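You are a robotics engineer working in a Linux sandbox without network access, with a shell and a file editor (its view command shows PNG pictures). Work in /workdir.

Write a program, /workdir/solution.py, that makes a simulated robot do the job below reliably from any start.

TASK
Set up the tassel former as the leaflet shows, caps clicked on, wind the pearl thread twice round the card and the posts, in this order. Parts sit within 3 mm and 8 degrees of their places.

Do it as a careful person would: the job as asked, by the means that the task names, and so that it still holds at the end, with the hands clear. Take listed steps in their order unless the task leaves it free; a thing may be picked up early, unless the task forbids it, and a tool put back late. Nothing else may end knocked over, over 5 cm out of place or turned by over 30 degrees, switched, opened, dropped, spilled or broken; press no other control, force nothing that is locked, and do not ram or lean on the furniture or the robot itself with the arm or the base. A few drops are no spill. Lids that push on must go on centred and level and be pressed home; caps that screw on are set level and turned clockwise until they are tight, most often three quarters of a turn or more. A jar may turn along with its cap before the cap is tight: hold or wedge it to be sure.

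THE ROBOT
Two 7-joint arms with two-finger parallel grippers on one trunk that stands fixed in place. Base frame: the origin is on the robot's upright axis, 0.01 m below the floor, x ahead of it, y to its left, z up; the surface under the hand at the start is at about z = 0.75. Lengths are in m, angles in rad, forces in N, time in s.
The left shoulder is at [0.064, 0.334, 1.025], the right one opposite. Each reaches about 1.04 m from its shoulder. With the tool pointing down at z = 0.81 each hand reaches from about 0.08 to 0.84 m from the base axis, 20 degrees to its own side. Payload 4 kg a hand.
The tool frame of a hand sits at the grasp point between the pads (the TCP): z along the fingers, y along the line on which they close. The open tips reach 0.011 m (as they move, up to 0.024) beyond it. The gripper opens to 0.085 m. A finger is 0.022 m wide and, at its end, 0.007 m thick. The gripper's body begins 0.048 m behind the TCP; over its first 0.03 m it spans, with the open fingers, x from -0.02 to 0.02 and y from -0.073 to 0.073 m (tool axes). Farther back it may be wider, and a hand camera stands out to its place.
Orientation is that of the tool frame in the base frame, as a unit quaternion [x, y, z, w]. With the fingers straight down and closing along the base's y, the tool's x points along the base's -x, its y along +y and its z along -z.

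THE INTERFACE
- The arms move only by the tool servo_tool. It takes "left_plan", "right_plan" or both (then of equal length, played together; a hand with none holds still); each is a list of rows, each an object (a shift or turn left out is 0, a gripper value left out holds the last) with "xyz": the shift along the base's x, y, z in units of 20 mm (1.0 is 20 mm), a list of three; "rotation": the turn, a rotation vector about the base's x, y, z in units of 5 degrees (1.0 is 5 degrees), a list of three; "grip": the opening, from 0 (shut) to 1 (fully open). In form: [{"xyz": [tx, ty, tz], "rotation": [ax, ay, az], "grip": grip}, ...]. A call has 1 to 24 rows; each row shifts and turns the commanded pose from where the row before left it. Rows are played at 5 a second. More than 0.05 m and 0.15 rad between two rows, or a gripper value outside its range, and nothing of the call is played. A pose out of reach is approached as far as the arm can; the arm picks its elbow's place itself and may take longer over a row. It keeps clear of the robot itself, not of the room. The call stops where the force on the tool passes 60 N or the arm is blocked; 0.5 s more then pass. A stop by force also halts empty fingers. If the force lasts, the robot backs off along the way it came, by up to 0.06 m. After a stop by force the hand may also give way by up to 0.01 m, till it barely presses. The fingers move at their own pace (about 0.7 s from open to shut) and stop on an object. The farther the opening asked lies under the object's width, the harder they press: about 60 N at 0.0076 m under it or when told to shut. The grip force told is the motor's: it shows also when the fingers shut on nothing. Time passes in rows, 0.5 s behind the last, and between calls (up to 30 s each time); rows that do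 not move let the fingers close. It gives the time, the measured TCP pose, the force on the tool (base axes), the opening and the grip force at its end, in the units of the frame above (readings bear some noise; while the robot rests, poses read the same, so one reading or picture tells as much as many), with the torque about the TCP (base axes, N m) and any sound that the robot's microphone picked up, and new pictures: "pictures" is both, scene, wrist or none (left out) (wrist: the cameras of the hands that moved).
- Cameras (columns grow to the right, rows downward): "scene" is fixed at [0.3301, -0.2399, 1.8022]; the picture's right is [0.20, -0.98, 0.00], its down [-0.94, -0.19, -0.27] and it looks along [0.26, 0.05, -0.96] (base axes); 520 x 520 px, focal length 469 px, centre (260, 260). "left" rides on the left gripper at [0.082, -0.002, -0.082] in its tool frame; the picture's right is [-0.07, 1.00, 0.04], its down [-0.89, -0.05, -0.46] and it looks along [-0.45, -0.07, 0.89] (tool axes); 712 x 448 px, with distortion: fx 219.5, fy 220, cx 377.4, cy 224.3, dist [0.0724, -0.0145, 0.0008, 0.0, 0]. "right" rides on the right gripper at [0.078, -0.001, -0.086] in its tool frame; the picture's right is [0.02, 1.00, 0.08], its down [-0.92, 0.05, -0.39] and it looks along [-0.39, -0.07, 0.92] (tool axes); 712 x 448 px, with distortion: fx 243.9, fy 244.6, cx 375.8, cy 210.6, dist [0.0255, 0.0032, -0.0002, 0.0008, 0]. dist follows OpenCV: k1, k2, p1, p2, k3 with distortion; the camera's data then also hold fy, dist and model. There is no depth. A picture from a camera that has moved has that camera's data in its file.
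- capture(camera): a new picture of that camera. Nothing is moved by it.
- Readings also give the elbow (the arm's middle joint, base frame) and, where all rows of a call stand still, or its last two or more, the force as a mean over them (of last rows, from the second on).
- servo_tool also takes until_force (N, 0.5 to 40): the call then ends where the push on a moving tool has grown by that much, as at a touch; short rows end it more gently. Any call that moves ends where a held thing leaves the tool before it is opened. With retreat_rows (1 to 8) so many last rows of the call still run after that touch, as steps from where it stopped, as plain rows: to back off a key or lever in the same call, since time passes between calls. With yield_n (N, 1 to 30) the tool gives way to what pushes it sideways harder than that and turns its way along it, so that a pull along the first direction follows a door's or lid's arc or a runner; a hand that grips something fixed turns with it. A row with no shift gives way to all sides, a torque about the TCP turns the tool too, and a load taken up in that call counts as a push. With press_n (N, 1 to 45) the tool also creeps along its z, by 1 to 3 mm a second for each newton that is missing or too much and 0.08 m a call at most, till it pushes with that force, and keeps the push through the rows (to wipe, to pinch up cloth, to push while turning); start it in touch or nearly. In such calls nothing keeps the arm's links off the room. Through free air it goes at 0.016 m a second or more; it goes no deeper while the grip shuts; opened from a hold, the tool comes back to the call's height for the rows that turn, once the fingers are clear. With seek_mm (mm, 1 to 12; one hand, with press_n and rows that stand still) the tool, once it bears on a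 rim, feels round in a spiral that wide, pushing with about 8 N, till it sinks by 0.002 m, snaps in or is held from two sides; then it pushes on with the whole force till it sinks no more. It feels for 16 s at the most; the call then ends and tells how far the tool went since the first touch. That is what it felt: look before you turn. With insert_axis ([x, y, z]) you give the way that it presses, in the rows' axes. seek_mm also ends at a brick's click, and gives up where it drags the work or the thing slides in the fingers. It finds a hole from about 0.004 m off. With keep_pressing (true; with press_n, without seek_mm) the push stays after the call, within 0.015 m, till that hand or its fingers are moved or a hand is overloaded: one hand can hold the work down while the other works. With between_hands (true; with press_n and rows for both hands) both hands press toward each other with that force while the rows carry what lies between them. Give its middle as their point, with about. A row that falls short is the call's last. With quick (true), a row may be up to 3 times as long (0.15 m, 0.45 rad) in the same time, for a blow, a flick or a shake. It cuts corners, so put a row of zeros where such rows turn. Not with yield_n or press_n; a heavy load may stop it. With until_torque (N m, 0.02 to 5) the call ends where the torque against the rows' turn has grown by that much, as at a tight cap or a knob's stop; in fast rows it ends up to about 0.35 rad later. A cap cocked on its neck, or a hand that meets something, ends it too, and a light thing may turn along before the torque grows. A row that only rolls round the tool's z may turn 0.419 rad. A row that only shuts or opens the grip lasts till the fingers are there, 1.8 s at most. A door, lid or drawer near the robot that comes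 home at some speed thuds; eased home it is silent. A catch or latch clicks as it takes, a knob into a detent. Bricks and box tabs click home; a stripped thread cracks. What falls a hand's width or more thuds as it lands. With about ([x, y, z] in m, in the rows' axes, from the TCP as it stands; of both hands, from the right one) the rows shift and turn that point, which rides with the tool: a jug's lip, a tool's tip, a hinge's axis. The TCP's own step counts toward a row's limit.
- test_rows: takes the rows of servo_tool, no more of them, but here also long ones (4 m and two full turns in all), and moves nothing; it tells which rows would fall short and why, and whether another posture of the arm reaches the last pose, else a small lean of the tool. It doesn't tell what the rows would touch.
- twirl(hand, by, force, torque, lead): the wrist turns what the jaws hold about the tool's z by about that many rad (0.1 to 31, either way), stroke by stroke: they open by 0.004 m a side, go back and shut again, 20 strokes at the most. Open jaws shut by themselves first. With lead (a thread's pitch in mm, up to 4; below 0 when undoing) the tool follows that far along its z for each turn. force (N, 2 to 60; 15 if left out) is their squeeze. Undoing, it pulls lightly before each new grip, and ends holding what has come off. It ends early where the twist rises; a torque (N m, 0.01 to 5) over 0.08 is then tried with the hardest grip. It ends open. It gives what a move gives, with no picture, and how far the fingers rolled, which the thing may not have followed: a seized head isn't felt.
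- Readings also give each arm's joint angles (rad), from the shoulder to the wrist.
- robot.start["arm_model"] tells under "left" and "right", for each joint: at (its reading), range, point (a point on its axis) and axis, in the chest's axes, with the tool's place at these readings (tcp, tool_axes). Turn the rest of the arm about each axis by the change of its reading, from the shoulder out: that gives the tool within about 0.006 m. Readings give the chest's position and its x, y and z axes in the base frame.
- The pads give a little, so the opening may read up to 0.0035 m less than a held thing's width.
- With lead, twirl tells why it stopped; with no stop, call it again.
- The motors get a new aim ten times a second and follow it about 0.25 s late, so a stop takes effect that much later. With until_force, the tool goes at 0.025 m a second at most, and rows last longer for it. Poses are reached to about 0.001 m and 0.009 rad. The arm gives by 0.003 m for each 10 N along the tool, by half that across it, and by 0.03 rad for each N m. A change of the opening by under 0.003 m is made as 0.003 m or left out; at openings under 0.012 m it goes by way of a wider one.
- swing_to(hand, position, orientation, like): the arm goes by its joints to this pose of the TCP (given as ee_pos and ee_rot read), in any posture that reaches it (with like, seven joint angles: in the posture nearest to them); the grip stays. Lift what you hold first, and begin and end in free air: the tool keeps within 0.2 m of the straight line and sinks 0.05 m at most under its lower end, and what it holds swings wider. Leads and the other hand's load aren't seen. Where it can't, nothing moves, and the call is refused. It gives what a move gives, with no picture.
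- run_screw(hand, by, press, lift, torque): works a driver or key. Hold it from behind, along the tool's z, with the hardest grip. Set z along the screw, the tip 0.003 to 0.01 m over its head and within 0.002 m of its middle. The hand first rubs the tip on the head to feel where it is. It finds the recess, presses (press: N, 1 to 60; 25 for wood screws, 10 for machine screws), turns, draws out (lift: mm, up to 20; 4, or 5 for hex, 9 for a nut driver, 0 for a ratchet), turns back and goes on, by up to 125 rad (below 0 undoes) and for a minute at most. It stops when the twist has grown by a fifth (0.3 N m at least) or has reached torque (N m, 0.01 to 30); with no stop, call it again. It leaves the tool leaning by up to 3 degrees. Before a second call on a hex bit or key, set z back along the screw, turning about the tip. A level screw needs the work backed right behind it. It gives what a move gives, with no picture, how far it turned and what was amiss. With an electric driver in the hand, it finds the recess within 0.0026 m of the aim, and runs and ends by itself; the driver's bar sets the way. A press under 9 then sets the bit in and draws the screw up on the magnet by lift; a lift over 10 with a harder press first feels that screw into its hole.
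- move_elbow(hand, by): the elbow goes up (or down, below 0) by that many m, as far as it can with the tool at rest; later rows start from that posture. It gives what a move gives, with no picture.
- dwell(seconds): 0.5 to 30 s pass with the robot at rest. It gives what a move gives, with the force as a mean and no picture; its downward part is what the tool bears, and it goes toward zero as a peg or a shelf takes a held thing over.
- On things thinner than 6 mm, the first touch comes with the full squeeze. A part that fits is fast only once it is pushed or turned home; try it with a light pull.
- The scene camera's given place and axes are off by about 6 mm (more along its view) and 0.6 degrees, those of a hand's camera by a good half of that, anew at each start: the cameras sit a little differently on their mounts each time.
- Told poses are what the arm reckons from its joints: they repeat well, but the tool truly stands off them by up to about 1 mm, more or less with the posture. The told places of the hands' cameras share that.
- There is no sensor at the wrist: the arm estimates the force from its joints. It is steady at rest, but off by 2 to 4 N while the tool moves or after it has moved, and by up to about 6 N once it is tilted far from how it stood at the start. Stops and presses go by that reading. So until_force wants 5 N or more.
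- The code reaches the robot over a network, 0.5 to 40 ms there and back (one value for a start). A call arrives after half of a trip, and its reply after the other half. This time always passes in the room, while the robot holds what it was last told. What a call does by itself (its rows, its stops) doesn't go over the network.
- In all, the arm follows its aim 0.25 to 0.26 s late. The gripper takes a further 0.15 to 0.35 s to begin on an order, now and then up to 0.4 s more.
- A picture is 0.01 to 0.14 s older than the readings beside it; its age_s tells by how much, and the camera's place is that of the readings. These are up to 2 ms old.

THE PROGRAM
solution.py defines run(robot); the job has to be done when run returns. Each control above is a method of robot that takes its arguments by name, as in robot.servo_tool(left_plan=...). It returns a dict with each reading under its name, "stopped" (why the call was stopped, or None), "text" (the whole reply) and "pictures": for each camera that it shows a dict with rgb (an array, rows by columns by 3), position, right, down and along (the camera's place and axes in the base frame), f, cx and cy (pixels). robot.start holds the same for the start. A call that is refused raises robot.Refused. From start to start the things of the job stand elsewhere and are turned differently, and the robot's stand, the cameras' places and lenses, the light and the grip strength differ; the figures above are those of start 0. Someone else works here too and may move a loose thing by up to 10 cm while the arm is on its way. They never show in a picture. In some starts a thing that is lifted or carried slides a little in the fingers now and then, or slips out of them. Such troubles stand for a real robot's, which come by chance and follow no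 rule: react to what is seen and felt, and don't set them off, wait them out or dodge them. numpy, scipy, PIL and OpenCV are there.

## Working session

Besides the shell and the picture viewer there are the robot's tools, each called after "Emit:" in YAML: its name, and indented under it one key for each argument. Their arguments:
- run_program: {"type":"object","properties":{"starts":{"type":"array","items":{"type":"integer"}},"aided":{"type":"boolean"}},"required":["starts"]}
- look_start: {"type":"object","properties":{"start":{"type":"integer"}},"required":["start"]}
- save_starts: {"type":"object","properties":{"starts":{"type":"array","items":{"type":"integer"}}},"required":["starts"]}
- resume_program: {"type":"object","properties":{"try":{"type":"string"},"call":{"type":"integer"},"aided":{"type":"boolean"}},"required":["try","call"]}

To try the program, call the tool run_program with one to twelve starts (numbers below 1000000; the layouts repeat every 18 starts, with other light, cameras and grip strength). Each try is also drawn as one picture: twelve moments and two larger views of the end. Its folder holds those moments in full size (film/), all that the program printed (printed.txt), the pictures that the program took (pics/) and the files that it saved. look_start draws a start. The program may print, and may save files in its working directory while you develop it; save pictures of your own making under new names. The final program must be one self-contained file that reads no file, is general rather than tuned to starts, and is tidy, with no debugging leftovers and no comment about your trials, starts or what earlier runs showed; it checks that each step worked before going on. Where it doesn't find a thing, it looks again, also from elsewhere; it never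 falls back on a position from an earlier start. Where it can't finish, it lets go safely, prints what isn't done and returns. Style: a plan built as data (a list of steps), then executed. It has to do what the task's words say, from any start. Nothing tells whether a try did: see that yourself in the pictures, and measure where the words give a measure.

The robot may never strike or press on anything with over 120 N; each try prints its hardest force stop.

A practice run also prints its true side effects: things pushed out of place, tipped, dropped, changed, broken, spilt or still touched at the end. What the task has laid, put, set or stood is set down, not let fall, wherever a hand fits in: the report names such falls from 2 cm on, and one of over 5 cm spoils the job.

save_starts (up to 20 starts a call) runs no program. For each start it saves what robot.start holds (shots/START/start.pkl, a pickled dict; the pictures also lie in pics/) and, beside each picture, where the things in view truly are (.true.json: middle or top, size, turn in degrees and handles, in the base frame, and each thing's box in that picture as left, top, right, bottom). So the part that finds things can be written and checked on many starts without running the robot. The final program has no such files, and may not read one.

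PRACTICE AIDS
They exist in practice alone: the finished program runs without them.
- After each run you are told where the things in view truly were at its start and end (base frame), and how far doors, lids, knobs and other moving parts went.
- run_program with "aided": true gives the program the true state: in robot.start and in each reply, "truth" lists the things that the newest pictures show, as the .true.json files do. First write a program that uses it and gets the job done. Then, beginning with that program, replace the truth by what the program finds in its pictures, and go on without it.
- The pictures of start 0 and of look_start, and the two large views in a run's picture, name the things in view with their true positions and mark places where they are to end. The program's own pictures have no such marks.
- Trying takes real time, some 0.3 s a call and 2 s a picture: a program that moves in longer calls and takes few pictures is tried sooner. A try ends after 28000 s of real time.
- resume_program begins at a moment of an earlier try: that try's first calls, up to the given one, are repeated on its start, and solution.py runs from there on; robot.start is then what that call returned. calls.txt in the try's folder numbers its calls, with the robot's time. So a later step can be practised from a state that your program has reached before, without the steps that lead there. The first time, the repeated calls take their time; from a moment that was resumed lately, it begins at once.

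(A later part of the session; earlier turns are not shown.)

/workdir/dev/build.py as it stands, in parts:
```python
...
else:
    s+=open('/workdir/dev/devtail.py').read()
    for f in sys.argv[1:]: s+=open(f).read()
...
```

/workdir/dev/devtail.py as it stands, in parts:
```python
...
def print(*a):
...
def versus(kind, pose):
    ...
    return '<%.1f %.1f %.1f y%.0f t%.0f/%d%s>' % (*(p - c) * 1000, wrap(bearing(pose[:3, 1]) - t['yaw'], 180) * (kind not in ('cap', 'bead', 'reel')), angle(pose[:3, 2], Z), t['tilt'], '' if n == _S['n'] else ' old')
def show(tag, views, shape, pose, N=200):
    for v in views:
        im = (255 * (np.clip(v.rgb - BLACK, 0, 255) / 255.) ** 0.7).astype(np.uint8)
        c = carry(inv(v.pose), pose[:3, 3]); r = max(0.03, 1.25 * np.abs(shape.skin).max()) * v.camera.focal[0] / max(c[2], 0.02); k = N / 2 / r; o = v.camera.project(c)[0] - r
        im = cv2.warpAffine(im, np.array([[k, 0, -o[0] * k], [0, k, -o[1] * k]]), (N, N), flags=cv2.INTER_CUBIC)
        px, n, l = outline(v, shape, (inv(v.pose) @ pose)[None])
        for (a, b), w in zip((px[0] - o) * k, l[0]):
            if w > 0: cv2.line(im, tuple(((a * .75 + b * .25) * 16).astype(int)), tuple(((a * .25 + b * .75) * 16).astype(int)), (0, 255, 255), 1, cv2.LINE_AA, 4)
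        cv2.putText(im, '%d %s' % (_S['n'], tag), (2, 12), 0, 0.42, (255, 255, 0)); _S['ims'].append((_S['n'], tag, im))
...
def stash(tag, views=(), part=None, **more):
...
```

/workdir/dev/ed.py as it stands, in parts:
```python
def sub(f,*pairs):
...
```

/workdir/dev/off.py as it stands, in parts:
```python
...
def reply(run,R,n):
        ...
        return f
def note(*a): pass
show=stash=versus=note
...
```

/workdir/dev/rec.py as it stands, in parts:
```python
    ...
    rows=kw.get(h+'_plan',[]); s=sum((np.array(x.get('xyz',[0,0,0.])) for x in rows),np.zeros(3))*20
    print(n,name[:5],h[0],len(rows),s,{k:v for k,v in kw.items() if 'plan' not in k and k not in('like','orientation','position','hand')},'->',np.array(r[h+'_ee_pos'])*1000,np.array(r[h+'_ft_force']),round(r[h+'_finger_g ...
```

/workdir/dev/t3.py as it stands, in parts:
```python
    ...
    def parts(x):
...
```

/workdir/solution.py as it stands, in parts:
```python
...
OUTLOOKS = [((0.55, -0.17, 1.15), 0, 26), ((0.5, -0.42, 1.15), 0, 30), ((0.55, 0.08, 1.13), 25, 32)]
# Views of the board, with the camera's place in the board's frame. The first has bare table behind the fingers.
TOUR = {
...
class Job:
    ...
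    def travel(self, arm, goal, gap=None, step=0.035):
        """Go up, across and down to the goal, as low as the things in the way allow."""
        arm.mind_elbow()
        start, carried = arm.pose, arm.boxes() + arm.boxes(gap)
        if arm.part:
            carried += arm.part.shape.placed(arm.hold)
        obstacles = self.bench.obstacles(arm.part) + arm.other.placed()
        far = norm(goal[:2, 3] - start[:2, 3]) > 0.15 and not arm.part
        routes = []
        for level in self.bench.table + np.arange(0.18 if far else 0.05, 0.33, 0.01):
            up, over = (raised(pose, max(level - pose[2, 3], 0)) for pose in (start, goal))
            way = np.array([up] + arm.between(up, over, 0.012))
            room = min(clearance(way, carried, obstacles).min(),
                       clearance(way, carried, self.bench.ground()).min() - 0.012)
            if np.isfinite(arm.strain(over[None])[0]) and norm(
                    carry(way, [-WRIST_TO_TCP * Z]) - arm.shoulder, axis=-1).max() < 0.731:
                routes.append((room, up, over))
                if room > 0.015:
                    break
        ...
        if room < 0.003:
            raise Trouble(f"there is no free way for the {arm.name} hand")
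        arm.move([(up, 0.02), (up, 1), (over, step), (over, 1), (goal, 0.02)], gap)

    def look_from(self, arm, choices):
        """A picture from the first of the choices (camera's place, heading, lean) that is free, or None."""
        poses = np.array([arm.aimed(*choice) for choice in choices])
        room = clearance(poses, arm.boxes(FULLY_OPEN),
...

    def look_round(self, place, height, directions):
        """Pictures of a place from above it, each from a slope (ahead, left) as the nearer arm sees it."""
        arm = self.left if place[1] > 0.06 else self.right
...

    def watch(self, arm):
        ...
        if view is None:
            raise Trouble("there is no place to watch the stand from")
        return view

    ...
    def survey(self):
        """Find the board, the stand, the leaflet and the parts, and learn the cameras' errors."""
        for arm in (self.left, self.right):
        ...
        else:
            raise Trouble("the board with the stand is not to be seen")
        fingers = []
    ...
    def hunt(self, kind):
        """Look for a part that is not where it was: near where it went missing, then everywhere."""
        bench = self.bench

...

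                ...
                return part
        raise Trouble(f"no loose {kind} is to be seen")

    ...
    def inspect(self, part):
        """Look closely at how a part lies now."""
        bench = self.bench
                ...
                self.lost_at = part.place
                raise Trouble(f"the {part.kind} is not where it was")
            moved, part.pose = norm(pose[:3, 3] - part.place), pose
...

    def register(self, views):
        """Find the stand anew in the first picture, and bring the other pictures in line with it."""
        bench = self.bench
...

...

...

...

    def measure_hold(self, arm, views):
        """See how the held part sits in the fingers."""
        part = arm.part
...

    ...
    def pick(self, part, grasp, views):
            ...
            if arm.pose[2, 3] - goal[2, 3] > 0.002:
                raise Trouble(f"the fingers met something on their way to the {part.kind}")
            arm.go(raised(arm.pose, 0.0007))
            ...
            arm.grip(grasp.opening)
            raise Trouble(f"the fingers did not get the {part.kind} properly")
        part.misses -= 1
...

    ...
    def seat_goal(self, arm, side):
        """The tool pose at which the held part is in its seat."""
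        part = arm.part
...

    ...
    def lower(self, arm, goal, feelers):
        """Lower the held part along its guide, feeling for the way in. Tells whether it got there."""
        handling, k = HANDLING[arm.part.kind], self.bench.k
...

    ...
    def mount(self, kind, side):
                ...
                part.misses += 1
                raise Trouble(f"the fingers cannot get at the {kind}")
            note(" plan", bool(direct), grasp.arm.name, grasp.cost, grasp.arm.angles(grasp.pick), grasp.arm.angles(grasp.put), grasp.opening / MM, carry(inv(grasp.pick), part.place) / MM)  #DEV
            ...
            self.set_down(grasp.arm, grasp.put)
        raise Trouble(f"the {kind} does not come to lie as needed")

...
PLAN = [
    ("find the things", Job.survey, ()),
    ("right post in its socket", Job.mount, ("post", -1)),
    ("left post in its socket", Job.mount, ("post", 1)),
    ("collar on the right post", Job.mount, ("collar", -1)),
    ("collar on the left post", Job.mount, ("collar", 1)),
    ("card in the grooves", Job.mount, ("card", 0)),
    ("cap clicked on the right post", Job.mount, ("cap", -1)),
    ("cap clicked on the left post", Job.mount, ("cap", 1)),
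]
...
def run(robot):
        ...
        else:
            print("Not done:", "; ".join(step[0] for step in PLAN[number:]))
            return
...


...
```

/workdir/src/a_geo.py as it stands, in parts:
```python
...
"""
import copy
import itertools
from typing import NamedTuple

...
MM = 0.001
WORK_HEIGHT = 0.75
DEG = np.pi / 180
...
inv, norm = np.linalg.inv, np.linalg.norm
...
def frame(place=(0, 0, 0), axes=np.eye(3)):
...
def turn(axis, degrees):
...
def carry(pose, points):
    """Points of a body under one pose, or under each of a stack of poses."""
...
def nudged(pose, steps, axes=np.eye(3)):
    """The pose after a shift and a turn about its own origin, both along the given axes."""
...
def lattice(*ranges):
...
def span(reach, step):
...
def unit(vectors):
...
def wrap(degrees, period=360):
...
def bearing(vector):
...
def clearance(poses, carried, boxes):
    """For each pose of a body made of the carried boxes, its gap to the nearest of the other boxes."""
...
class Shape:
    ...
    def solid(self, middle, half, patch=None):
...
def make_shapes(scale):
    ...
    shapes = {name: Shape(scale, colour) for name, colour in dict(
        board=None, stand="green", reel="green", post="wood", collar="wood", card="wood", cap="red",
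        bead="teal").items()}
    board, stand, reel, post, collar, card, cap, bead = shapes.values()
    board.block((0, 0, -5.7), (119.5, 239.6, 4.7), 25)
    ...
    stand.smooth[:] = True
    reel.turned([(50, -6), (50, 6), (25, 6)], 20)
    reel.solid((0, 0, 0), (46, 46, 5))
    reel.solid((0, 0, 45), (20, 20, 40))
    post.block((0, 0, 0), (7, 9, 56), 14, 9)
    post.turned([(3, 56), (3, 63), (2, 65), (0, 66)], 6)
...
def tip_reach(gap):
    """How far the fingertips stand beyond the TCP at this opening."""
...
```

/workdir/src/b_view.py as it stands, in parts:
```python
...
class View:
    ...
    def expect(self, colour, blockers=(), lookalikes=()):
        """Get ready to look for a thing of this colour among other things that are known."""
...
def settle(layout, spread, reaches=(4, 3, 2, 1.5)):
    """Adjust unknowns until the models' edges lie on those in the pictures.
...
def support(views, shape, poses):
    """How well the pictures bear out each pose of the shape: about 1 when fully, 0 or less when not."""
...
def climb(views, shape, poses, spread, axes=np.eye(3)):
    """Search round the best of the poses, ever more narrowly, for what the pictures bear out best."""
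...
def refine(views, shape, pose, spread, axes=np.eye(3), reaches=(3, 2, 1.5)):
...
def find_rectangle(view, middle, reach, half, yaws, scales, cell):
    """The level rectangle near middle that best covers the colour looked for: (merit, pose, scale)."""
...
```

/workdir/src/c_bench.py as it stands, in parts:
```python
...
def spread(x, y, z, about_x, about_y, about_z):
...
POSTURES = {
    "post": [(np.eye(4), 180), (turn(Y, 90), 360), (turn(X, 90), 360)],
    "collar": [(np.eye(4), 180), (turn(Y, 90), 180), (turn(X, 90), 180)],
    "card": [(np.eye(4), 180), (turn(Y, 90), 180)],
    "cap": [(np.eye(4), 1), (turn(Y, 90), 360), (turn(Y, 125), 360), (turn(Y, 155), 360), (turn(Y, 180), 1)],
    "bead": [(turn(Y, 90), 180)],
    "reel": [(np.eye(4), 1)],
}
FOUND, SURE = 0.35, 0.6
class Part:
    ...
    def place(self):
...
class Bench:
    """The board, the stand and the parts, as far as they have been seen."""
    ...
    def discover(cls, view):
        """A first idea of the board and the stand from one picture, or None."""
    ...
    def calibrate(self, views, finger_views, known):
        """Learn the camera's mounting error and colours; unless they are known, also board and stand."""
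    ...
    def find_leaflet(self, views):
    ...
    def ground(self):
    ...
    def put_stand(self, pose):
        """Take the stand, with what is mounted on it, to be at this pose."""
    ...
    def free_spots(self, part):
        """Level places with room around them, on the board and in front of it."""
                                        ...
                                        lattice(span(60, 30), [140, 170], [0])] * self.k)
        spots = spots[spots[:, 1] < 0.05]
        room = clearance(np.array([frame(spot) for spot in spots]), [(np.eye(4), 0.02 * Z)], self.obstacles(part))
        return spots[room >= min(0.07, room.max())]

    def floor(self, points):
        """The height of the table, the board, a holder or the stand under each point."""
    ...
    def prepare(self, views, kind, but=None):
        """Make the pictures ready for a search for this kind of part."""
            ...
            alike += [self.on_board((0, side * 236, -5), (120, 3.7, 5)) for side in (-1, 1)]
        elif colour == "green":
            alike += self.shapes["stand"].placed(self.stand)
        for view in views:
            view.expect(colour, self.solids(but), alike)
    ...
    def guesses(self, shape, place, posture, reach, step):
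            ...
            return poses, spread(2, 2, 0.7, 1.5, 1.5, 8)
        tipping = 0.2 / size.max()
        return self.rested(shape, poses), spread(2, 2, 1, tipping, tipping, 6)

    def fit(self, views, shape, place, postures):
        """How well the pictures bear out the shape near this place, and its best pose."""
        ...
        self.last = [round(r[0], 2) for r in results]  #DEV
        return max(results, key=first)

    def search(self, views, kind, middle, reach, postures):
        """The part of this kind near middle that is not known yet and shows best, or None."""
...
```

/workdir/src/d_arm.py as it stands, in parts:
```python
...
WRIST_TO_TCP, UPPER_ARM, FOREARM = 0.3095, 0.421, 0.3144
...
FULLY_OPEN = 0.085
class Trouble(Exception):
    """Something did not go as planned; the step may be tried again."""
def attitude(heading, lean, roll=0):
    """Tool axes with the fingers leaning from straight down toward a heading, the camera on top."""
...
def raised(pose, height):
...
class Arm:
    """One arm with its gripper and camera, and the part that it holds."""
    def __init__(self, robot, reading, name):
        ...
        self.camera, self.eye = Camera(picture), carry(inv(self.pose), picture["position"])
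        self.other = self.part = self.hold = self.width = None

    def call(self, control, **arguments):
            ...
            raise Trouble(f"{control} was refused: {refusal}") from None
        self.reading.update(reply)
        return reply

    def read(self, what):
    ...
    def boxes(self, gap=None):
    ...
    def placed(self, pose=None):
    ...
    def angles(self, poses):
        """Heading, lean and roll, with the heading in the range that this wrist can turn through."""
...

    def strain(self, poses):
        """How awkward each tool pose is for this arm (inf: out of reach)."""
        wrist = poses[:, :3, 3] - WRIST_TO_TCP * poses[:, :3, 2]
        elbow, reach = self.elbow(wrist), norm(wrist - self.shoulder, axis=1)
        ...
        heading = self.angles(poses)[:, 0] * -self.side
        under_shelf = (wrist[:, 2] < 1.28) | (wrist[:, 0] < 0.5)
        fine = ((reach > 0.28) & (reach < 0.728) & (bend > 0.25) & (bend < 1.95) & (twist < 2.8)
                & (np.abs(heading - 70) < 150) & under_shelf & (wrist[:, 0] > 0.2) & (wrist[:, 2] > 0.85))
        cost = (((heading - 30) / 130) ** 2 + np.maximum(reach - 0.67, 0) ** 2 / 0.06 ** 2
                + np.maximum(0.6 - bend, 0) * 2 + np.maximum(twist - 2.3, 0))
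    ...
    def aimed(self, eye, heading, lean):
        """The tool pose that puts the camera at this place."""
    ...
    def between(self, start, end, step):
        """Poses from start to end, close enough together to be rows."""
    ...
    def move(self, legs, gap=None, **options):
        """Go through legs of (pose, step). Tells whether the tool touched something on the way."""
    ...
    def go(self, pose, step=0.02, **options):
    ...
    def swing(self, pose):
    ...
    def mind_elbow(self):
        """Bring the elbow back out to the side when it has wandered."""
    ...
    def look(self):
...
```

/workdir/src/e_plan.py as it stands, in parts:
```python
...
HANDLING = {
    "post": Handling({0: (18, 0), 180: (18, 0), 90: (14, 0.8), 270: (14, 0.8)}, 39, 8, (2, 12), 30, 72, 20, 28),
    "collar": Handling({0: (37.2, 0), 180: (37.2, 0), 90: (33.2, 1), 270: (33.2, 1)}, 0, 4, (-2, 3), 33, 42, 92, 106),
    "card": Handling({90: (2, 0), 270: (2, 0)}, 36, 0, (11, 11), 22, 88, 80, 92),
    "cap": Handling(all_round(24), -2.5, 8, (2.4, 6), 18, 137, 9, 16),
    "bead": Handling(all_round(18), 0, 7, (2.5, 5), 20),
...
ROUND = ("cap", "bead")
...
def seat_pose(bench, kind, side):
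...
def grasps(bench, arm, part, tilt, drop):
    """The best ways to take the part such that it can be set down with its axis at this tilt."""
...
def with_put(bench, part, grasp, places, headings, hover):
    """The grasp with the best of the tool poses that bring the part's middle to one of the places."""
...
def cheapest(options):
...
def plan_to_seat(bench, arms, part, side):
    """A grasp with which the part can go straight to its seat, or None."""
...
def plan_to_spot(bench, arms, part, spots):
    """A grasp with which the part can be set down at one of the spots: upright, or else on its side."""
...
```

```bash
cd /workdir/dev && python3 - <<'E'
from ed import *
# --- models: no reel
sub('a_geo.py','''        board=None, stand="green", reel="green", post="wood", collar="wood", card="wood", cap="red",
        bead="teal").items()}
    board, stand, reel, post,''','''        board=None, stand="green", post="wood", collar="wood", card="wood", cap="red", bead="teal").items()}
    board, stand, post,''','''    reel.turned([(50, -6), (50, 6), (25, 6)], 20)
    reel.solid((0, 0, 0), (46, 46, 5))
    reel.solid((0, 0, 45), (20, 20, 40))
''','')
sub('c_bench.py','''    "reel": [(np.eye(4), 1)],
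''','','''        elif colour == "green":
            alike += self.shapes["stand"].placed(self.stand)
''','',
'''        tipping = 0.2 / size.max()
''','''        uneven = np.ptp(self.floor(carry(poses, shape.skin))) > 0
        tipping = (0.2 if uneven else 0.06) / size.max()
''',
'''        return max(results, key=first)

    def search''','''        return max(results, key=lambda result: result[0] + 0.1 * (result[1][2, 2] > 0.9))

    def search''')
# --- arm
sub('d_arm.py','''    def strain(self, poses):
        """How awkward each tool pose is for this arm (inf: out of reach)."""
''','''    def reaches(self, poses, farthest):
        """Whether each tool pose leaves the wrist within the arm's length, and clear of the shelf."""
        wrist = poses[:, :3, 3] - WRIST_TO_TCP * poses[:, :3, 2]
        return (norm(wrist - self.shoulder, axis=1) < farthest) & ((wrist[:, 2] < 1.28) | (wrist[:, 0] < 0.5))

    def strain(self, poses):
        """How awkward each tool pose is for this arm (inf: out of reach)."""
''','''        under_shelf = (wrist[:, 2] < 1.28) | (wrist[:, 0] < 0.5)
        fine = ((reach > 0.28) & (reach < 0.728) & (bend > 0.25) & (bend < 1.95) & (twist < 2.8)
                & (np.abs(heading - 70) < 150) & under_shelf & (wrist[:, 0] > 0.2) & (wrist[:, 2] > 0.85))
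''','''        fine = (self.reaches(poses, 0.728) & (reach > 0.28) & (bend > 0.25) & (bend < 1.95) & (twist < 2.8)
                & (np.abs(heading - 70) < 150) & (wrist[:, 0] > 0.2) & (wrist[:, 2] > 0.85))
''','self.other = self.part = self.hold = self.width = None','self.other = self.part = self.hold = self.width = self.origin = None')
E
cat > ../src/f_job.py <<'E'


# ---------------------------------------------------------------- the job

# Where the board may be looked for from: the camera's place, heading and lean.
OUTLOOKS = [((0.55, -0.17, 1.15), 0, 26), ((0.5, -0.42, 1.15), 0, 30), ((0.55, 0.08, 1.13), 25, 32)]
# Views of the board, with the camera's place in the board's frame. The first has bare table behind the fingers.
TOUR = {
    "right": [((-0.15, -0.1, 0.29), 0, 38), ((-0.08, 0.14, 0.29), -15, 30), ((-0.03, 0.02, 0.29), 80, 25),
              ((-0.03, -0.28, 0.3), 65, 32), ((-0.06, -0.17, 0.3), 0, 34), ((0, -0.04, 0.28), 0, 28)],
    "left": [((-0.15, 0.17, 0.29), 0, 38), ((-0.03, 0.17, 0.29), -75, 42), ((-0.02, 0.3, 0.3), -10, 36),
             ((-0.02, 0.48, 0.33), 0, 36)],
}
# Sideways tries, in mm, when a part meets the rim of its guide.
FEELERS = [(0, 0), (0, 1.1), (0, -1.1), (1.3, 0), (-1.3, 0), (1.1, 1.3), (-1.1, -1.3), (1.1, -1.3), (-1.1, 1.3)]
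# Bearings of the bead from the stand, counted on through the turns. The thread comes from the left and
# behind, and first lies against the former at the right post, so the two turns are counted from there.
WINDING_START, WINDING_END = 90, -100 - 2 * 360


class Job:
    def __init__(self, robot):
        reading = dict(robot.start)
        self.arms = self.right, self.left = Arm(robot, reading, "right"), Arm(robot, reading, "left")
        self.right.other, self.left.other = self.left, self.right
        self.bench = self.lost_at = self.stuck = None
        self.clicked, self.wound = set(), WINDING_START

    # ------------------------------------------------------------ moving

    @staticmethod
    def rest_pose(arm):
        return frame([0.47, arm.side * 0.4 - 0.06, 0.99], attitude(0, 22))

    def is_parked(self, *arms):
        return all(norm(arm.pose - self.rest_pose(arm)) < 0.05 for arm in arms or self.arms)

    def park(self, *arms):
        for arm in arms or self.arms:
            if not self.is_parked(arm):
                self.travel(arm, self.rest_pose(arm), FULLY_OPEN)

    def travel(self, arm, goal, gap=None, step=0.035):
        """Go up, across and down to the goal, as low as the things in the way allow."""
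        arm.mind_elbow()
        start, carried = arm.pose, arm.boxes() + arm.boxes(gap)
        if arm.part:
            carried += arm.part.shape.placed(arm.hold)
        obstacles = self.bench.obstacles(arm.part) + arm.other.placed()
        far = norm(goal[:2, 3] - start[:2, 3]) > 0.15 and not arm.part
        routes = []
        for level in self.bench.table + np.arange(0.16 if far else 0.05, 0.33, 0.01):
            up, over = (raised(pose, max(level - pose[2, 3], 0)) for pose in (start, goal))
            way = np.array([up] + arm.between(up, over, 0.012))
            room = min(clearance(way, carried, obstacles).min(),
                       clearance(way, carried, self.bench.ground()).min() - 0.012)
            if arm.reaches(way, 0.732).all():
                routes.append((room, up, over))
                if room > 0.015:
                    break
        room, up, over = max(routes, key=first, default=(0, None, None))
        if room < 0.002:
            stash("noway", arm=arm.name, goal=goal, gap=gap)  #DEV
            raise Trouble(f"there is no free way for the {arm.name} hand")
        arm.move([(up, min(step, 0.02)), (up, 1), (over, step), (over, 1), (goal, min(step, 0.02))], gap)

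    def look_from(self, arm, choices):
        """A picture from the first of the choices (camera's place, heading, lean) that is free, or None."""
        poses = np.array([arm.aimed(*choice) for choice in choices])
        room = clearance(poses, arm.boxes(FULLY_OPEN),
                         self.bench.obstacles() + self.bench.ground() + arm.other.placed())
        fine = np.isfinite(arm.strain(poses)) & (room > 0.025)
        if not fine.any():
            return None
        self.travel(arm, poses[fine.argmax()], FULLY_OPEN)
        return arm.look()

    def look_round(self, place, height, directions):
        """Pictures of a place from above it, each from a slope (ahead, left) as the nearer arm sees it."""
        arm = self.left if place[1] > 0.1 else self.right
        self.park(arm.other)
        straight, views = bearing(place - arm.shoulder), []
        for ahead, left in directions:
            choices = [(place + (height + more) * carry(turn(Z, straight + swerve), [ahead - back, left, 1]),
                        straight + swerve, 20 - np.arctan(ahead - back) / DEG)
                       for back in (0, 0.2, 0.4, 0.7) for more in (0, 0.03, 0.06, 0.1, 0.14)
                       for swerve in (0, -30 * arm.side, 30 * arm.side)]
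            views.append(self.look_from(arm, choices))
        if not any(views):
            raise Trouble("the hand cannot get its camera there")
        return [view for view in views if view]

    def watch(self, arm):
        """Bring the hand's camera to the side of the stand."""
        stand, choices = self.bench.stand, []
        for (distance, height, lean), turned in itertools.product(
                ((0.22, 0.2, 84), (0.25, 0.21, 84), (0.29, 0.24, 80), (0.27, 0.3, 66), (0.36, 0.33, 68)),
                (55, 65, 45, 75, 35)):
            heading = bearing(stand[:3, 0]) - arm.side * turned
            choices.append((stand[:3, 3] + carry(turn(Z, heading), [-distance, 0, height]), heading, lean))
        view = self.look_from(arm, choices)
        if view is None:
            raise Trouble("there is no place to watch the stand from")
        return view

    # ------------------------------------------------------------ looking

    def tour(self, arm, finger_views=None):
        views = []
        for eye, heading, lean in TOUR[arm.name]:
            view = self.look_from(arm, [(carry(self.bench.board, eye) - back * X, heading, lean + 150 * back)
                                        for back in (0, 0.03, 0.06, 0.1)])
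            if view and finger_views == []:
                arm.grip(0.02)
                finger_views += [copy.copy(view), arm.look()]
            views += [view] if view else []
        return views

    def survey(self):
        """Find the board, the stand, the leaflet and the parts, and learn the cameras' errors."""
        for arm in (self.left, self.right):
            arm.swing(self.rest_pose(arm))
        for eye, heading, lean in OUTLOOKS:
            self.right.go(self.right.aimed(eye, heading, lean), 0.04)
            outlook = self.right.look()
            bench = self.bench = Bench.discover(outlook)
            if bench:
                break
        else:
            raise Trouble("the board with the stand is not to be seen")
        fingers = []
        views = [outlook] + self.tour(self.right, fingers)
        bench.calibrate(views, fingers, known=False)
        bench.find_leaflet(views)
        stash("survey", views)  #DEV
        note("stand", versus("stand", bench.stand), "scale", bench.scale, self.right.camera.mount[:3, 3] / MM)  #DEV
        for kind in ("post", "post", "card", "cap", "cap", "collar", "collar"):
            part = bench.search(views, kind, bench.board[:3, 3], 0.42, POSTURES[kind][:1])
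            note("survey", kind, bench.last[:5], part and versus(kind, part.pose))  #DEV
            bench.parts += [part] if part else []
        self.park(self.right)
        fingers = []
        views = self.tour(self.left, fingers)
        bench.calibrate(views, fingers, known=True)
        bead = bench.search(views, "bead", carry(bench.board, [0.1, 0.42, 0]), 0.4, POSTURES["bead"])
        note("survey bead", bench.last[:5], bead and versus("bead", bead.pose))  #DEV
        bench.parts += [bead] if bead else []
        self.park(self.left)

    def hunt(self, kind):
        """Look for a part that is not where it was: near where it went missing, then everywhere."""
        bench = self.bench

        def looks():
            if self.lost_at is not None:
                place, self.lost_at = np.r_[self.lost_at[:2], bench.table], None
                yield self.look_round(place, 0.31, [(-0.35, 0.35), (-0.35, -0.35), (0.05, 0)]), place, 0.25
            for arm in self.arms:
                self.park(arm.other)
                yield self.tour(arm), carry(bench.board, [0, 0.2 * arm.side + 0.1, 0]), 0.5

        for views, middle, reach in looks():
            stash("hunt " + kind, views, middle=middle, reach=reach)  #DEV
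            part = bench.search(views, kind, middle, reach, POSTURES[kind])
            note("hunt", kind, bench.last[:6], part and versus(kind, part.pose))  #DEV
            if part:
                bench.parts.append(part)
                return part
        raise Trouble(f"no loose {kind} is to be seen")

    def inspect(self, part):
        """Look closely at how a part lies now."""
        bench = self.bench
        directions = [(-0.4, 0.55), (-0.4, -0.55)] + [(0.45, 0)] * (part.kind == "cap")
        for _ in range(3):
            views = self.look_round(part.place, 0.17, directions)
            stash("inspect " + part.kind, views, part)  #DEV
            bench.parts.remove(part)
            bench.prepare(views, part.kind)
            postures = [posture for posture in POSTURES[part.kind]
                        if part.kind == "cap" or abs(abs(posture[0][2, 2]) - abs(part.pose[2, 2])) < 0.75]
            merit, pose = bench.fit(views, part.shape, part.place, postures or POSTURES[part.kind])
            note("inspect", part.kind, bench.last, versus(part.kind, pose))  #DEV
            if merit < SURE:
                other = bench.search(views, part.kind, part.place, 0.14, POSTURES[part.kind])
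                note(" search", bench.last[:5], other and versus(part.kind, other.pose))  #DEV
                if other and (other.merit > merit + 0.1 or merit < FOUND):
                    merit, pose = other.merit, other.pose
            show("inspect", views[:2], part.shape, pose)  #DEV
            if merit < FOUND:
                self.lost_at = part.place
                raise Trouble(f"the {part.kind} is not where it was")
            moved, part.pose = norm(pose[:3, 3] - part.place), pose
            bench.parts.append(part)
            if moved < 0.025:
                break
        return views

    def register(self, views):
        """Find the stand anew in the first picture, and bring the other pictures in line with it."""
        bench, main = self.bench, views[0]
        mounted = [(part.shape, inv(bench.stand) @ part.pose) for part in bench.parts
                   if part.seat is not None and part.kind == "post"]
        others = [box for part in bench.parts if part.seat is None or part.kind != "post" for box in part.boxes]
        for view in views:
            view.expect("green", others + bench.leaflet)

        def state(x):
            return nudged(bench.stand, [*x[:3], 0, 0, x[3]]), nudged(bench.board, [*x[4:6], x[2], 0, 0, x[6]])

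        def sightings(view, pose, stand, board):
            things = [(bench.shapes["stand"], stand), (bench.shapes["board"], board)]
            things += [(shape, stand @ local) for shape, local in mounted]
            return [(view, shape, inv(pose) @ where) for shape, where in things]

        stand, board = state(settle(lambda x: sightings(main, main.pose, *state(x)),
                                    [0.003, 0.003, 0.0001, 0.02, 0.003, 0.003, 0.01], (6, 4, 2.5, 1.5)))
        note(" register", versus("stand", stand), [support([v], bench.shapes["stand"], stand[None])[0] for v in views])  #DEV
        if support(views, bench.shapes["stand"], stand[None])[0] < FOUND:
            merit, top, _ = max((find_rectangle(view, stand[:3, 3] + 0.012 * Z, 0.12, (0.05, 0.07), span(60, 2),
                                                [bench.scale], 0.002) for view in views), key=first)
            if merit > FOUND:
                bench.put_stand(raised(top, -0.012))
            raise Trouble("the stand is not where it was")
        bench.board = board
        bench.put_stand(stand)
        for view in views[1:]:
            shift = settle(lambda x: sightings(view, nudged(view.pose, x), stand, board),
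                           spread(1, 1, 1, 0.15, 0.15, 0.15))
            view.told = nudged(view.pose, shift) @ inv(view.camera.mount)

    def measure_hold(self, arm, views):
        """See how the held part sits in the fingers."""
        part = arm.part
        part.pose = arm.pose @ arm.hold
        stash("held " + part.kind, views, part)  #DEV
        self.register(views)
        self.bench.prepare(views, part.kind, part)
        axes = arm.pose[:3, :3]
        grip = arm.pose @ frame((tip_reach(arm.gap) - 0.008) * Z)
        slides = lattice(span(6, 2), [0], span(6, 3), [0], span(12, 2 if part.kind in ("post", "card") else 6), [0])
        if part.kind == "cap":
            slides = slides[slides[:, 4] == 0]
        poses = nudged(grip, slides * spread(1, 1, 1, 1, 1, 1), axes) @ inv(grip) @ part.pose
        doubt = spread(1.2, 0.3, 1.2, 0.3, 1.5, 0.3)
        part.pose = refine(views, part.shape, climb(views, part.shape, poses, doubt, axes), doubt, axes)
        note(" held", (inv(arm.pose) @ part.pose - arm.hold)[:3, 3] / MM, Rotation.from_matrix((inv(arm.pose) @ part.pose @ inv(arm.hold))[:3, :3]).as_rotvec() / DEG, versus(part.kind, part.pose), [support([view], part.shape, part.pose[None])[0] for view in views])  #DEV
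        show("held", views, part.shape, part.pose)  #DEV
        arm.hold = inv(arm.pose) @ part.pose

    # ------------------------------------------------------------ taking and setting down

    def pick(self, part, grasp, views):
        arm = grasp.arm
        part.misses += 1
        self.park(arm.other)
        self.travel(arm, raised(grasp.pick, 0.04), grasp.opening)
        close = arm.look()
        self.bench.prepare([close], part.kind, part)
        hold = inv(grasp.pick) @ part.pose
        level = spread(0.7, 0.7, 0.01, 0.01, 0.01, 0.01 if part.kind in ROUND else 1)
        part.pose = refine([close] + views[-1:], part.shape, part.pose, level)
        note(" over", versus(part.kind, part.pose), support([close], part.shape, part.pose[None]))  #DEV
        show("over", [close], part.shape, part.pose)  #DEV
        if support([close], part.shape, part.pose[None])[0] < -0.15:
            raise Trouble(f"the {part.kind} is no longer under the hand")
        goal = part.pose @ inv(hold)
        if arm.go(goal, 0.005, until_force=7):
            if arm.pose[2, 3] - goal[2, 3] > 0.002:
                raise Trouble(f"the fingers met something on their way to the {part.kind}")
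            arm.go(raised(arm.pose, 0.0007))
        arm.grip(grasp.width - 0.004)
        note(" gap", arm.gap / MM, grasp.width / MM, (arm.pose - goal)[:3, 3] / MM)  #DEV
        if not max(0.4 * grasp.width, grasp.width - 0.003) < arm.gap < grasp.width + 0.0022:
            arm.grip(grasp.opening)
            raise Trouble(f"the fingers did not get the {part.kind} properly")
        arm.part, arm.width, arm.origin, arm.hold = part, grasp.width, part.pose, inv(arm.pose) @ part.pose
        arm.hold[1, 3] = 0
        arm.go(raised(arm.pose, 0.03), 0.01)

    def release(self, arm, rise):
        part, arm.part = arm.part, None
        part.pose = arm.pose @ arm.hold
        arm.grip(max(arm.gap + 0.007, 0.012))
        arm.move([(raised(arm.pose, 0.02), 0.008), (raised(arm.pose, rise), 0.02)])

    def set_down(self, arm, put):
        self.travel(arm, raised(put, 0.03), step=0.012 if arm.part.kind == "bead" else 0.03)
        arm.move([(raised(put, 0.006), 0.005), (raised(put, -0.003), 0.0015)], until_force=5)
        self.release(arm, 0.06)

    def fetch(self, kind, plan):
        """Take a part by the grasp that plan(part) gives; where it gives none, first lay the part anew."""
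        bench = self.bench
        for _ in range(6):
            if self.stuck:
                (part, views), self.stuck = self.stuck, None
            else:
                loose = [part for part in bench.parts if part.kind == kind and part.seat is None] or [self.hunt(kind)]
                part = min(loose, key=lambda part: part.misses + getattr(plan(part), "cost", 9))
                views = self.inspect(part)
            stash("plan " + kind, views, part)  #DEV
            direct = plan(part)
            grasp = direct or plan_to_spot(bench, self.arms, part, bench.free_spots(part))
            if grasp is None:
                part.misses += 1
                raise Trouble(f"the fingers cannot get at the {kind}")
            note(" plan", bool(direct), grasp.arm.name, grasp.cost, grasp.arm.angles(grasp.pick), grasp.end_lean, grasp.opening / MM, grasp.short)  #DEV
            self.pick(part, grasp, views)
            if direct:
                return grasp
            self.set_down(grasp.arm, grasp.put)
            part.misses = 0
        raise Trouble(f"the {kind} does not come to lie as needed")

    def recover(self):
        """After a trouble: put back what is still held, and get both hands up."""
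        for arm in self.arms:
            try:
                if arm.holding and arm.part.kind != "bead":
                    self.park(arm.other)
                    self.set_down(arm, arm.origin @ inv(arm.hold))
            except Trouble as trouble:
                print(f"putting it back: {trouble}")
            with contextlib.suppress(Trouble):
                if arm.holding:
                    arm.go(raised(arm.pose, self.bench.table - arm.pose[2, 3]), 0.003, until_force=5)
                    self.release(arm, 0.06)
            with contextlib.suppress(Trouble):
                if arm.part:
                    self.bench.parts.remove(arm.part)
                    self.lost_at, arm.part = arm.pose[:3, 3], None
                if arm.pose[2, 3] < WORK_HEIGHT + 0.12:
                    arm.go(raised(arm.pose, 0.05), 0.01)

    # ------------------------------------------------------------ building

    def seat_goal(self, arm, side):
        """The tool pose at which the held part is in its seat."""
        part = arm.part
        seat, now = seat_pose(self.bench, part.kind, side), arm.pose @ arm.hold
        if part.kind in ROUND:
            level = Rotation.align_vectors(Z, now[:3, 2])[0].as_matrix()
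            return frame(seat[:3, 3], level @ now[:3, :3]) @ inv(arm.hold)
        alike = [seat @ turn(axis, 180) for axis in (0 * Z, X, Y, Z)]
        return min(alike, key=lambda pose: norm(pose[:3, :3] - now[:3, :3])) @ inv(arm.hold)

    def line_up(self, arm, side, side_view=None):
        """Hold the part over its seat, by what both cameras see; gives the tool pose at the seat."""
        hover = HANDLING[arm.part.kind].hover * self.bench.k
        for _ in range(4):
            self.measure_hold(arm, [arm.look(), side_view or arm.other.look()])
            goal, side_view = self.seat_goal(arm, side), None
            skin = carry(arm.hold, arm.part.shape.skin)
            if norm(carry(raised(goal, hover), skin) - carry(arm.pose, skin), axis=1).max() < 0.003:
                break
            arm.go(raised(goal, hover), 0.005)
        return goal

    def lower(self, arm, goal, feelers, short):
        """Lower the held part along its guide, feeling for the way in. Tells whether it got there."""
        entry = HANDLING[arm.part.kind].entry * self.bench.k
        legs = [(entry - 0.008, 0.002), (short + 0.004, 0.005), (short or -0.003, 0.002)]
        for shift in feelers:
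            aim = frame(self.bench.stand[:3, :2] @ shift * MM) @ goal
            arm.go(raised(aim, entry + 0.003), 0.003)
            for force in (6, 10, 15):
                left = arm.pose[2, 3] - goal[2, 3]
                arm.move([(raised(aim, left), 1)] + [(raised(aim, height), step) for height, step in legs
                                                     if height < left], until_force=force)
                left = arm.pose[2, 3] - goal[2, 3]
                note(" lower", shift, force, "left", left / MM, "entry", entry / MM, (arm.pose - aim)[:2, 3] / MM, arm.read("ft_force"))  #DEV
                if left < short + 0.0045:
                    return True
                if left > entry - 0.005:
                    break
            arm.go(raised(arm.pose, max(entry + 0.007 - left, 0.003)), 0.005)
        return False

    def click(self, arm):
        """Press the held cap down on its pin. Tells whether it was heard to click."""
        arm.grip(0)
        for step in (0.003, 0.005):
            before = arm.pose  #DEV
            arm.go(raised(arm.pose, -0.04), step, until_force=40)
            note(" click", arm.heard, (arm.pose - before)[:3, 3] / MM, arm.read("ft_force"), arm.reading["stopped"])  #DEV
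            if "snap" in arm.heard or "click" in arm.heard:
                return True
        return False

    def mount(self, kind, side):
        """Bring a part of this kind to its seat."""
        bench = self.bench
        grasp = self.fetch(kind, lambda part: plan_to_seat(bench, self.arms, part, side))
        arm, hover = grasp.arm, HANDLING[kind].hover * bench.k
        self.travel(arm, raised(grasp.put, hover - grasp.short), step=0.03)
        side_view = self.watch(arm.other)
        for feelers in (FEELERS[:1], FEELERS[:5], FEELERS):
            if self.lower(arm, self.line_up(arm, side, side_view), feelers, grasp.short):
                break
            arm.go(raised(self.seat_goal(arm, side), hover), 0.005)
            side_view = None
        else:
            raise Trouble(f"the {kind} does not go into its place")
        if kind == "cap" and self.click(arm):
            self.clicked.add(side)
        arm.part.seat = side
        self.release(arm, max(bench.stand[2, 3] + 0.185 - arm.pose[2, 3], 0.03))

    def is_seated(self, kind, side):
        """Look whether a part of this kind is in the seat; note one that is stuck on the way there."""
        bench = self.bench
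        put = [part for part in bench.parts if (part.kind, part.seat) == (kind, side)]
        part = Part(kind, bench.shapes[kind], seat_pose(bench, kind, side))
        bench.parts = [other for other in bench.parts if other not in put] + [part]
        try:
            views = self.look_round(part.place, 0.14, [(-0.9, 0.45), (-0.9, -0.45)])
            stash("seated " + kind, views, part, side=side)  #DEV
            self.register(views)
        finally:
            bench.parts.remove(part)
        bench.prepare(views, kind)
        seat, doubt = seat_pose(bench, kind, side), spread(0.8, 0.8, 0.8, 1, 1, 1)
        poses = np.array([raised(seat, height * bench.k) for height in np.arange(0, HANDLING[kind].entry + 3, 1.5)])
        part.pose = refine(views, part.shape, climb(views, part.shape, poses, doubt), doubt)
        note(" SEATED", kind, versus(kind, part.pose), (part.pose - seat)[:3, 3] / MM, support(views, part.shape, part.pose[None]))  #DEV
        show("seated", views, part.shape, part.pose)  #DEV
        if support(views, part.shape, part.pose[None])[0] < 0.1:
            self.lost_at = part.place if put else self.lost_at
            return False
        bench.parts.append(part)
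        if part.pose[2, 3] - seat[2, 3] > (0.001 if kind == "cap" and side not in self.clicked else 0.003):
            self.stuck = part, views
            return False
        part.pose, part.seat = seat, side
        return True

    # ------------------------------------------------------------ winding

    def bead_bearing(self, place):
        return self.wound + wrap(bearing(carry(inv(self.bench.stand), place)) - self.wound)

    def wind(self):
        """Lead the bead clockwise round the former at the card's height, and lay it down beside it."""
        bench, arm = self.bench, self.right
        grasp = self.fetch("bead", lambda bead: cheapest(grasps(bench, arm, bead, 0, 0)))
        bead, axes = arm.part, attitude(bearing(bench.stand[:3, 0]), 25)
        self.wound = self.bead_bearing(bead.place)
        bearings, places = winding_way(self.wound, min(self.wound - 1, WINDING_END))
        poses = [frame(place - axes @ arm.hold[:3, 3], axes) for place in carry(bench.stand, places)]
        self.travel(arm, poses[0], step=0.012)
        self.watch(arm.other)  #DEV
        for start in range(1, len(poses), 12):
            self.wound = bearings[start:start + 12].mean()
            arm.move([(pose, 0.02) for pose in poses[start:start + 12]])
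            arm.other.look(); note(" wind", self.wound, arm.gap / MM, arm.read("ft_force"), versus("stand", bench.stand), versus("bead", arm.pose @ arm.hold))  #DEV
        self.wound = bearings[-1]
        spots = carry(bench.stand, lattice([-0.03, -0.05, -0.07], [-0.088], [8.6 * bench.k]))
        put = with_put(bench, bead, grasp, spots, bearing(bench.stand[:3, 0]) + span(40, 20), 0.05).put
        self.set_down(arm, put)

    def is_wound(self):
        beads = [part for part in self.bench.parts if part.kind == "bead"]
        if self.wound > WINDING_END + 45 or not beads:
            return False
        self.inspect(beads[0])
        views = self.look_round(seat_pose(self.bench, "card", 0)[:3, 3] - 0.02 * Z, 0.14, [(-0.9, 0.45), (-0.9, -0.45), (0.3, -0.5)])
        stash("wound", views)  #DEV
        show("wound", views, self.bench.shapes["stand"], self.bench.stand, lift=0.05)  #DEV
        note(" WOUND", self.bead_bearing(beads[0].place))  #DEV
        return self.bead_bearing(beads[0].place) < WINDING_END + 45


class Step(NamedTuple):
    aim: str
    do: Callable
    check: Callable
    arguments: tuple = ()


PLAN = [
    Step("find the things", Job.survey, Job.is_parked),
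    Step("right post in its socket", Job.mount, Job.is_seated, ("post", -1)),
    Step("left post in its socket", Job.mount, Job.is_seated, ("post", 1)),
    Step("collar on the right post", Job.mount, Job.is_seated, ("collar", -1)),
    Step("collar on the left post", Job.mount, Job.is_seated, ("collar", 1)),
    Step("card in the grooves", Job.mount, Job.is_seated, ("card", 0)),
    Step("cap clicked on the right post", Job.mount, Job.is_seated, ("cap", -1)),
    Step("cap clicked on the left post", Job.mount, Job.is_seated, ("cap", 1)),
    Step("thread wound twice round", Job.wind, Job.is_wound),
    Step("hands clear", Job.park, Job.is_parked),
]
TRIES = 4


def attempt(job, step, action):
    """Run one of a step's actions; after a trouble, make things safe and give None."""
    try:
        return action(job, *step.arguments)
    except Trouble as trouble:
        print(f"{step.aim}: {trouble}")
        job.recover()
        return None


def run(robot):
    job = Job(robot)
    for number, step in enumerate(PLAN):
        note("==", step.aim); stash("step %d" % number)  #DEV
        for _ in range(TRIES):
            attempt(job, step, step.do)
            if attempt(job, step, step.check):
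                break
        else:
            if job.bench:
                attempt(job, PLAN[-1], Job.park)
            print("Not done:", "; ".join(step.aim for step in PLAN[number:-1]))
            return
    print("The former is set up and the thread is wound twice round it.")
E
python3 - <<'E'
from ed import *
sub('a_geo.py','import copy\n','import contextlib\nimport copy\n','from typing import NamedTuple','from typing import Callable, NamedTuple')
sub('d_arm.py','''        self.reading.update(reply)
''','''        self.reading.update(reply)
        self.heard = str(reply.get("heard"))
''','self.width = self.origin = None','self.width = self.origin = self.heard = None')
sub('c_bench.py','''        spots = spots[spots[:, 1] < 0.05]
''','''        spots = spots[spots[:, 1] < 0.08]
        if part.kind == "bead":
            middle = self.stand[:3, 3]
            spots = spots[np.argsort(-unit(spots - middle) @ (part.place - middle))[:8]]
''')
open('/workdir/src/e_plan.py','a').write('''

def winding_way(start, end):
    """Evenly spaced bearings and places, in the stand's frame, on a rounded loop about the former."""
    bearings = np.linspace(start, end, 1000)
    ahead, left = np.cos(bearings * DEG), np.sin(bearings * DEG)
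    radius = ((ahead / np.where(ahead > 0, 0.078, 0.04)) ** 4 + (left / 0.105) ** 4) ** -0.25
    places = np.c_[radius * ahead, radius * left, np.full(len(radius), 0.09)]
    walked = np.r_[0, np.cumsum(norm(np.diff(places, axis=0), axis=1))]
    chosen = np.r_[np.searchsorted(walked, np.arange(0, walked[-1], 0.012)), -1]
    return bearings[chosen], places[chosen]
''')
s=open('devtail.py').read()
s=s.replace("def show(tag, views, shape, pose, N=200):","def show(tag, views, shape, pose, N=200, lift=0):").replace("carry(inv(v.pose), pose[:3, 3]); r","carry(inv(v.pose), pose[:3, 3] + lift * Z); r").replace("if w > 0: cv2.line","if w > 0 and not lift: cv2.line")
open('devtail.py','w').write(s)
s=open('off.py').read().replace("def note(*a): pass","def note(*a,**k): pass"); open('off.py','w').write(s)
E
cd /workdir && python3 dev/build.py
```

```text
(no output)
```

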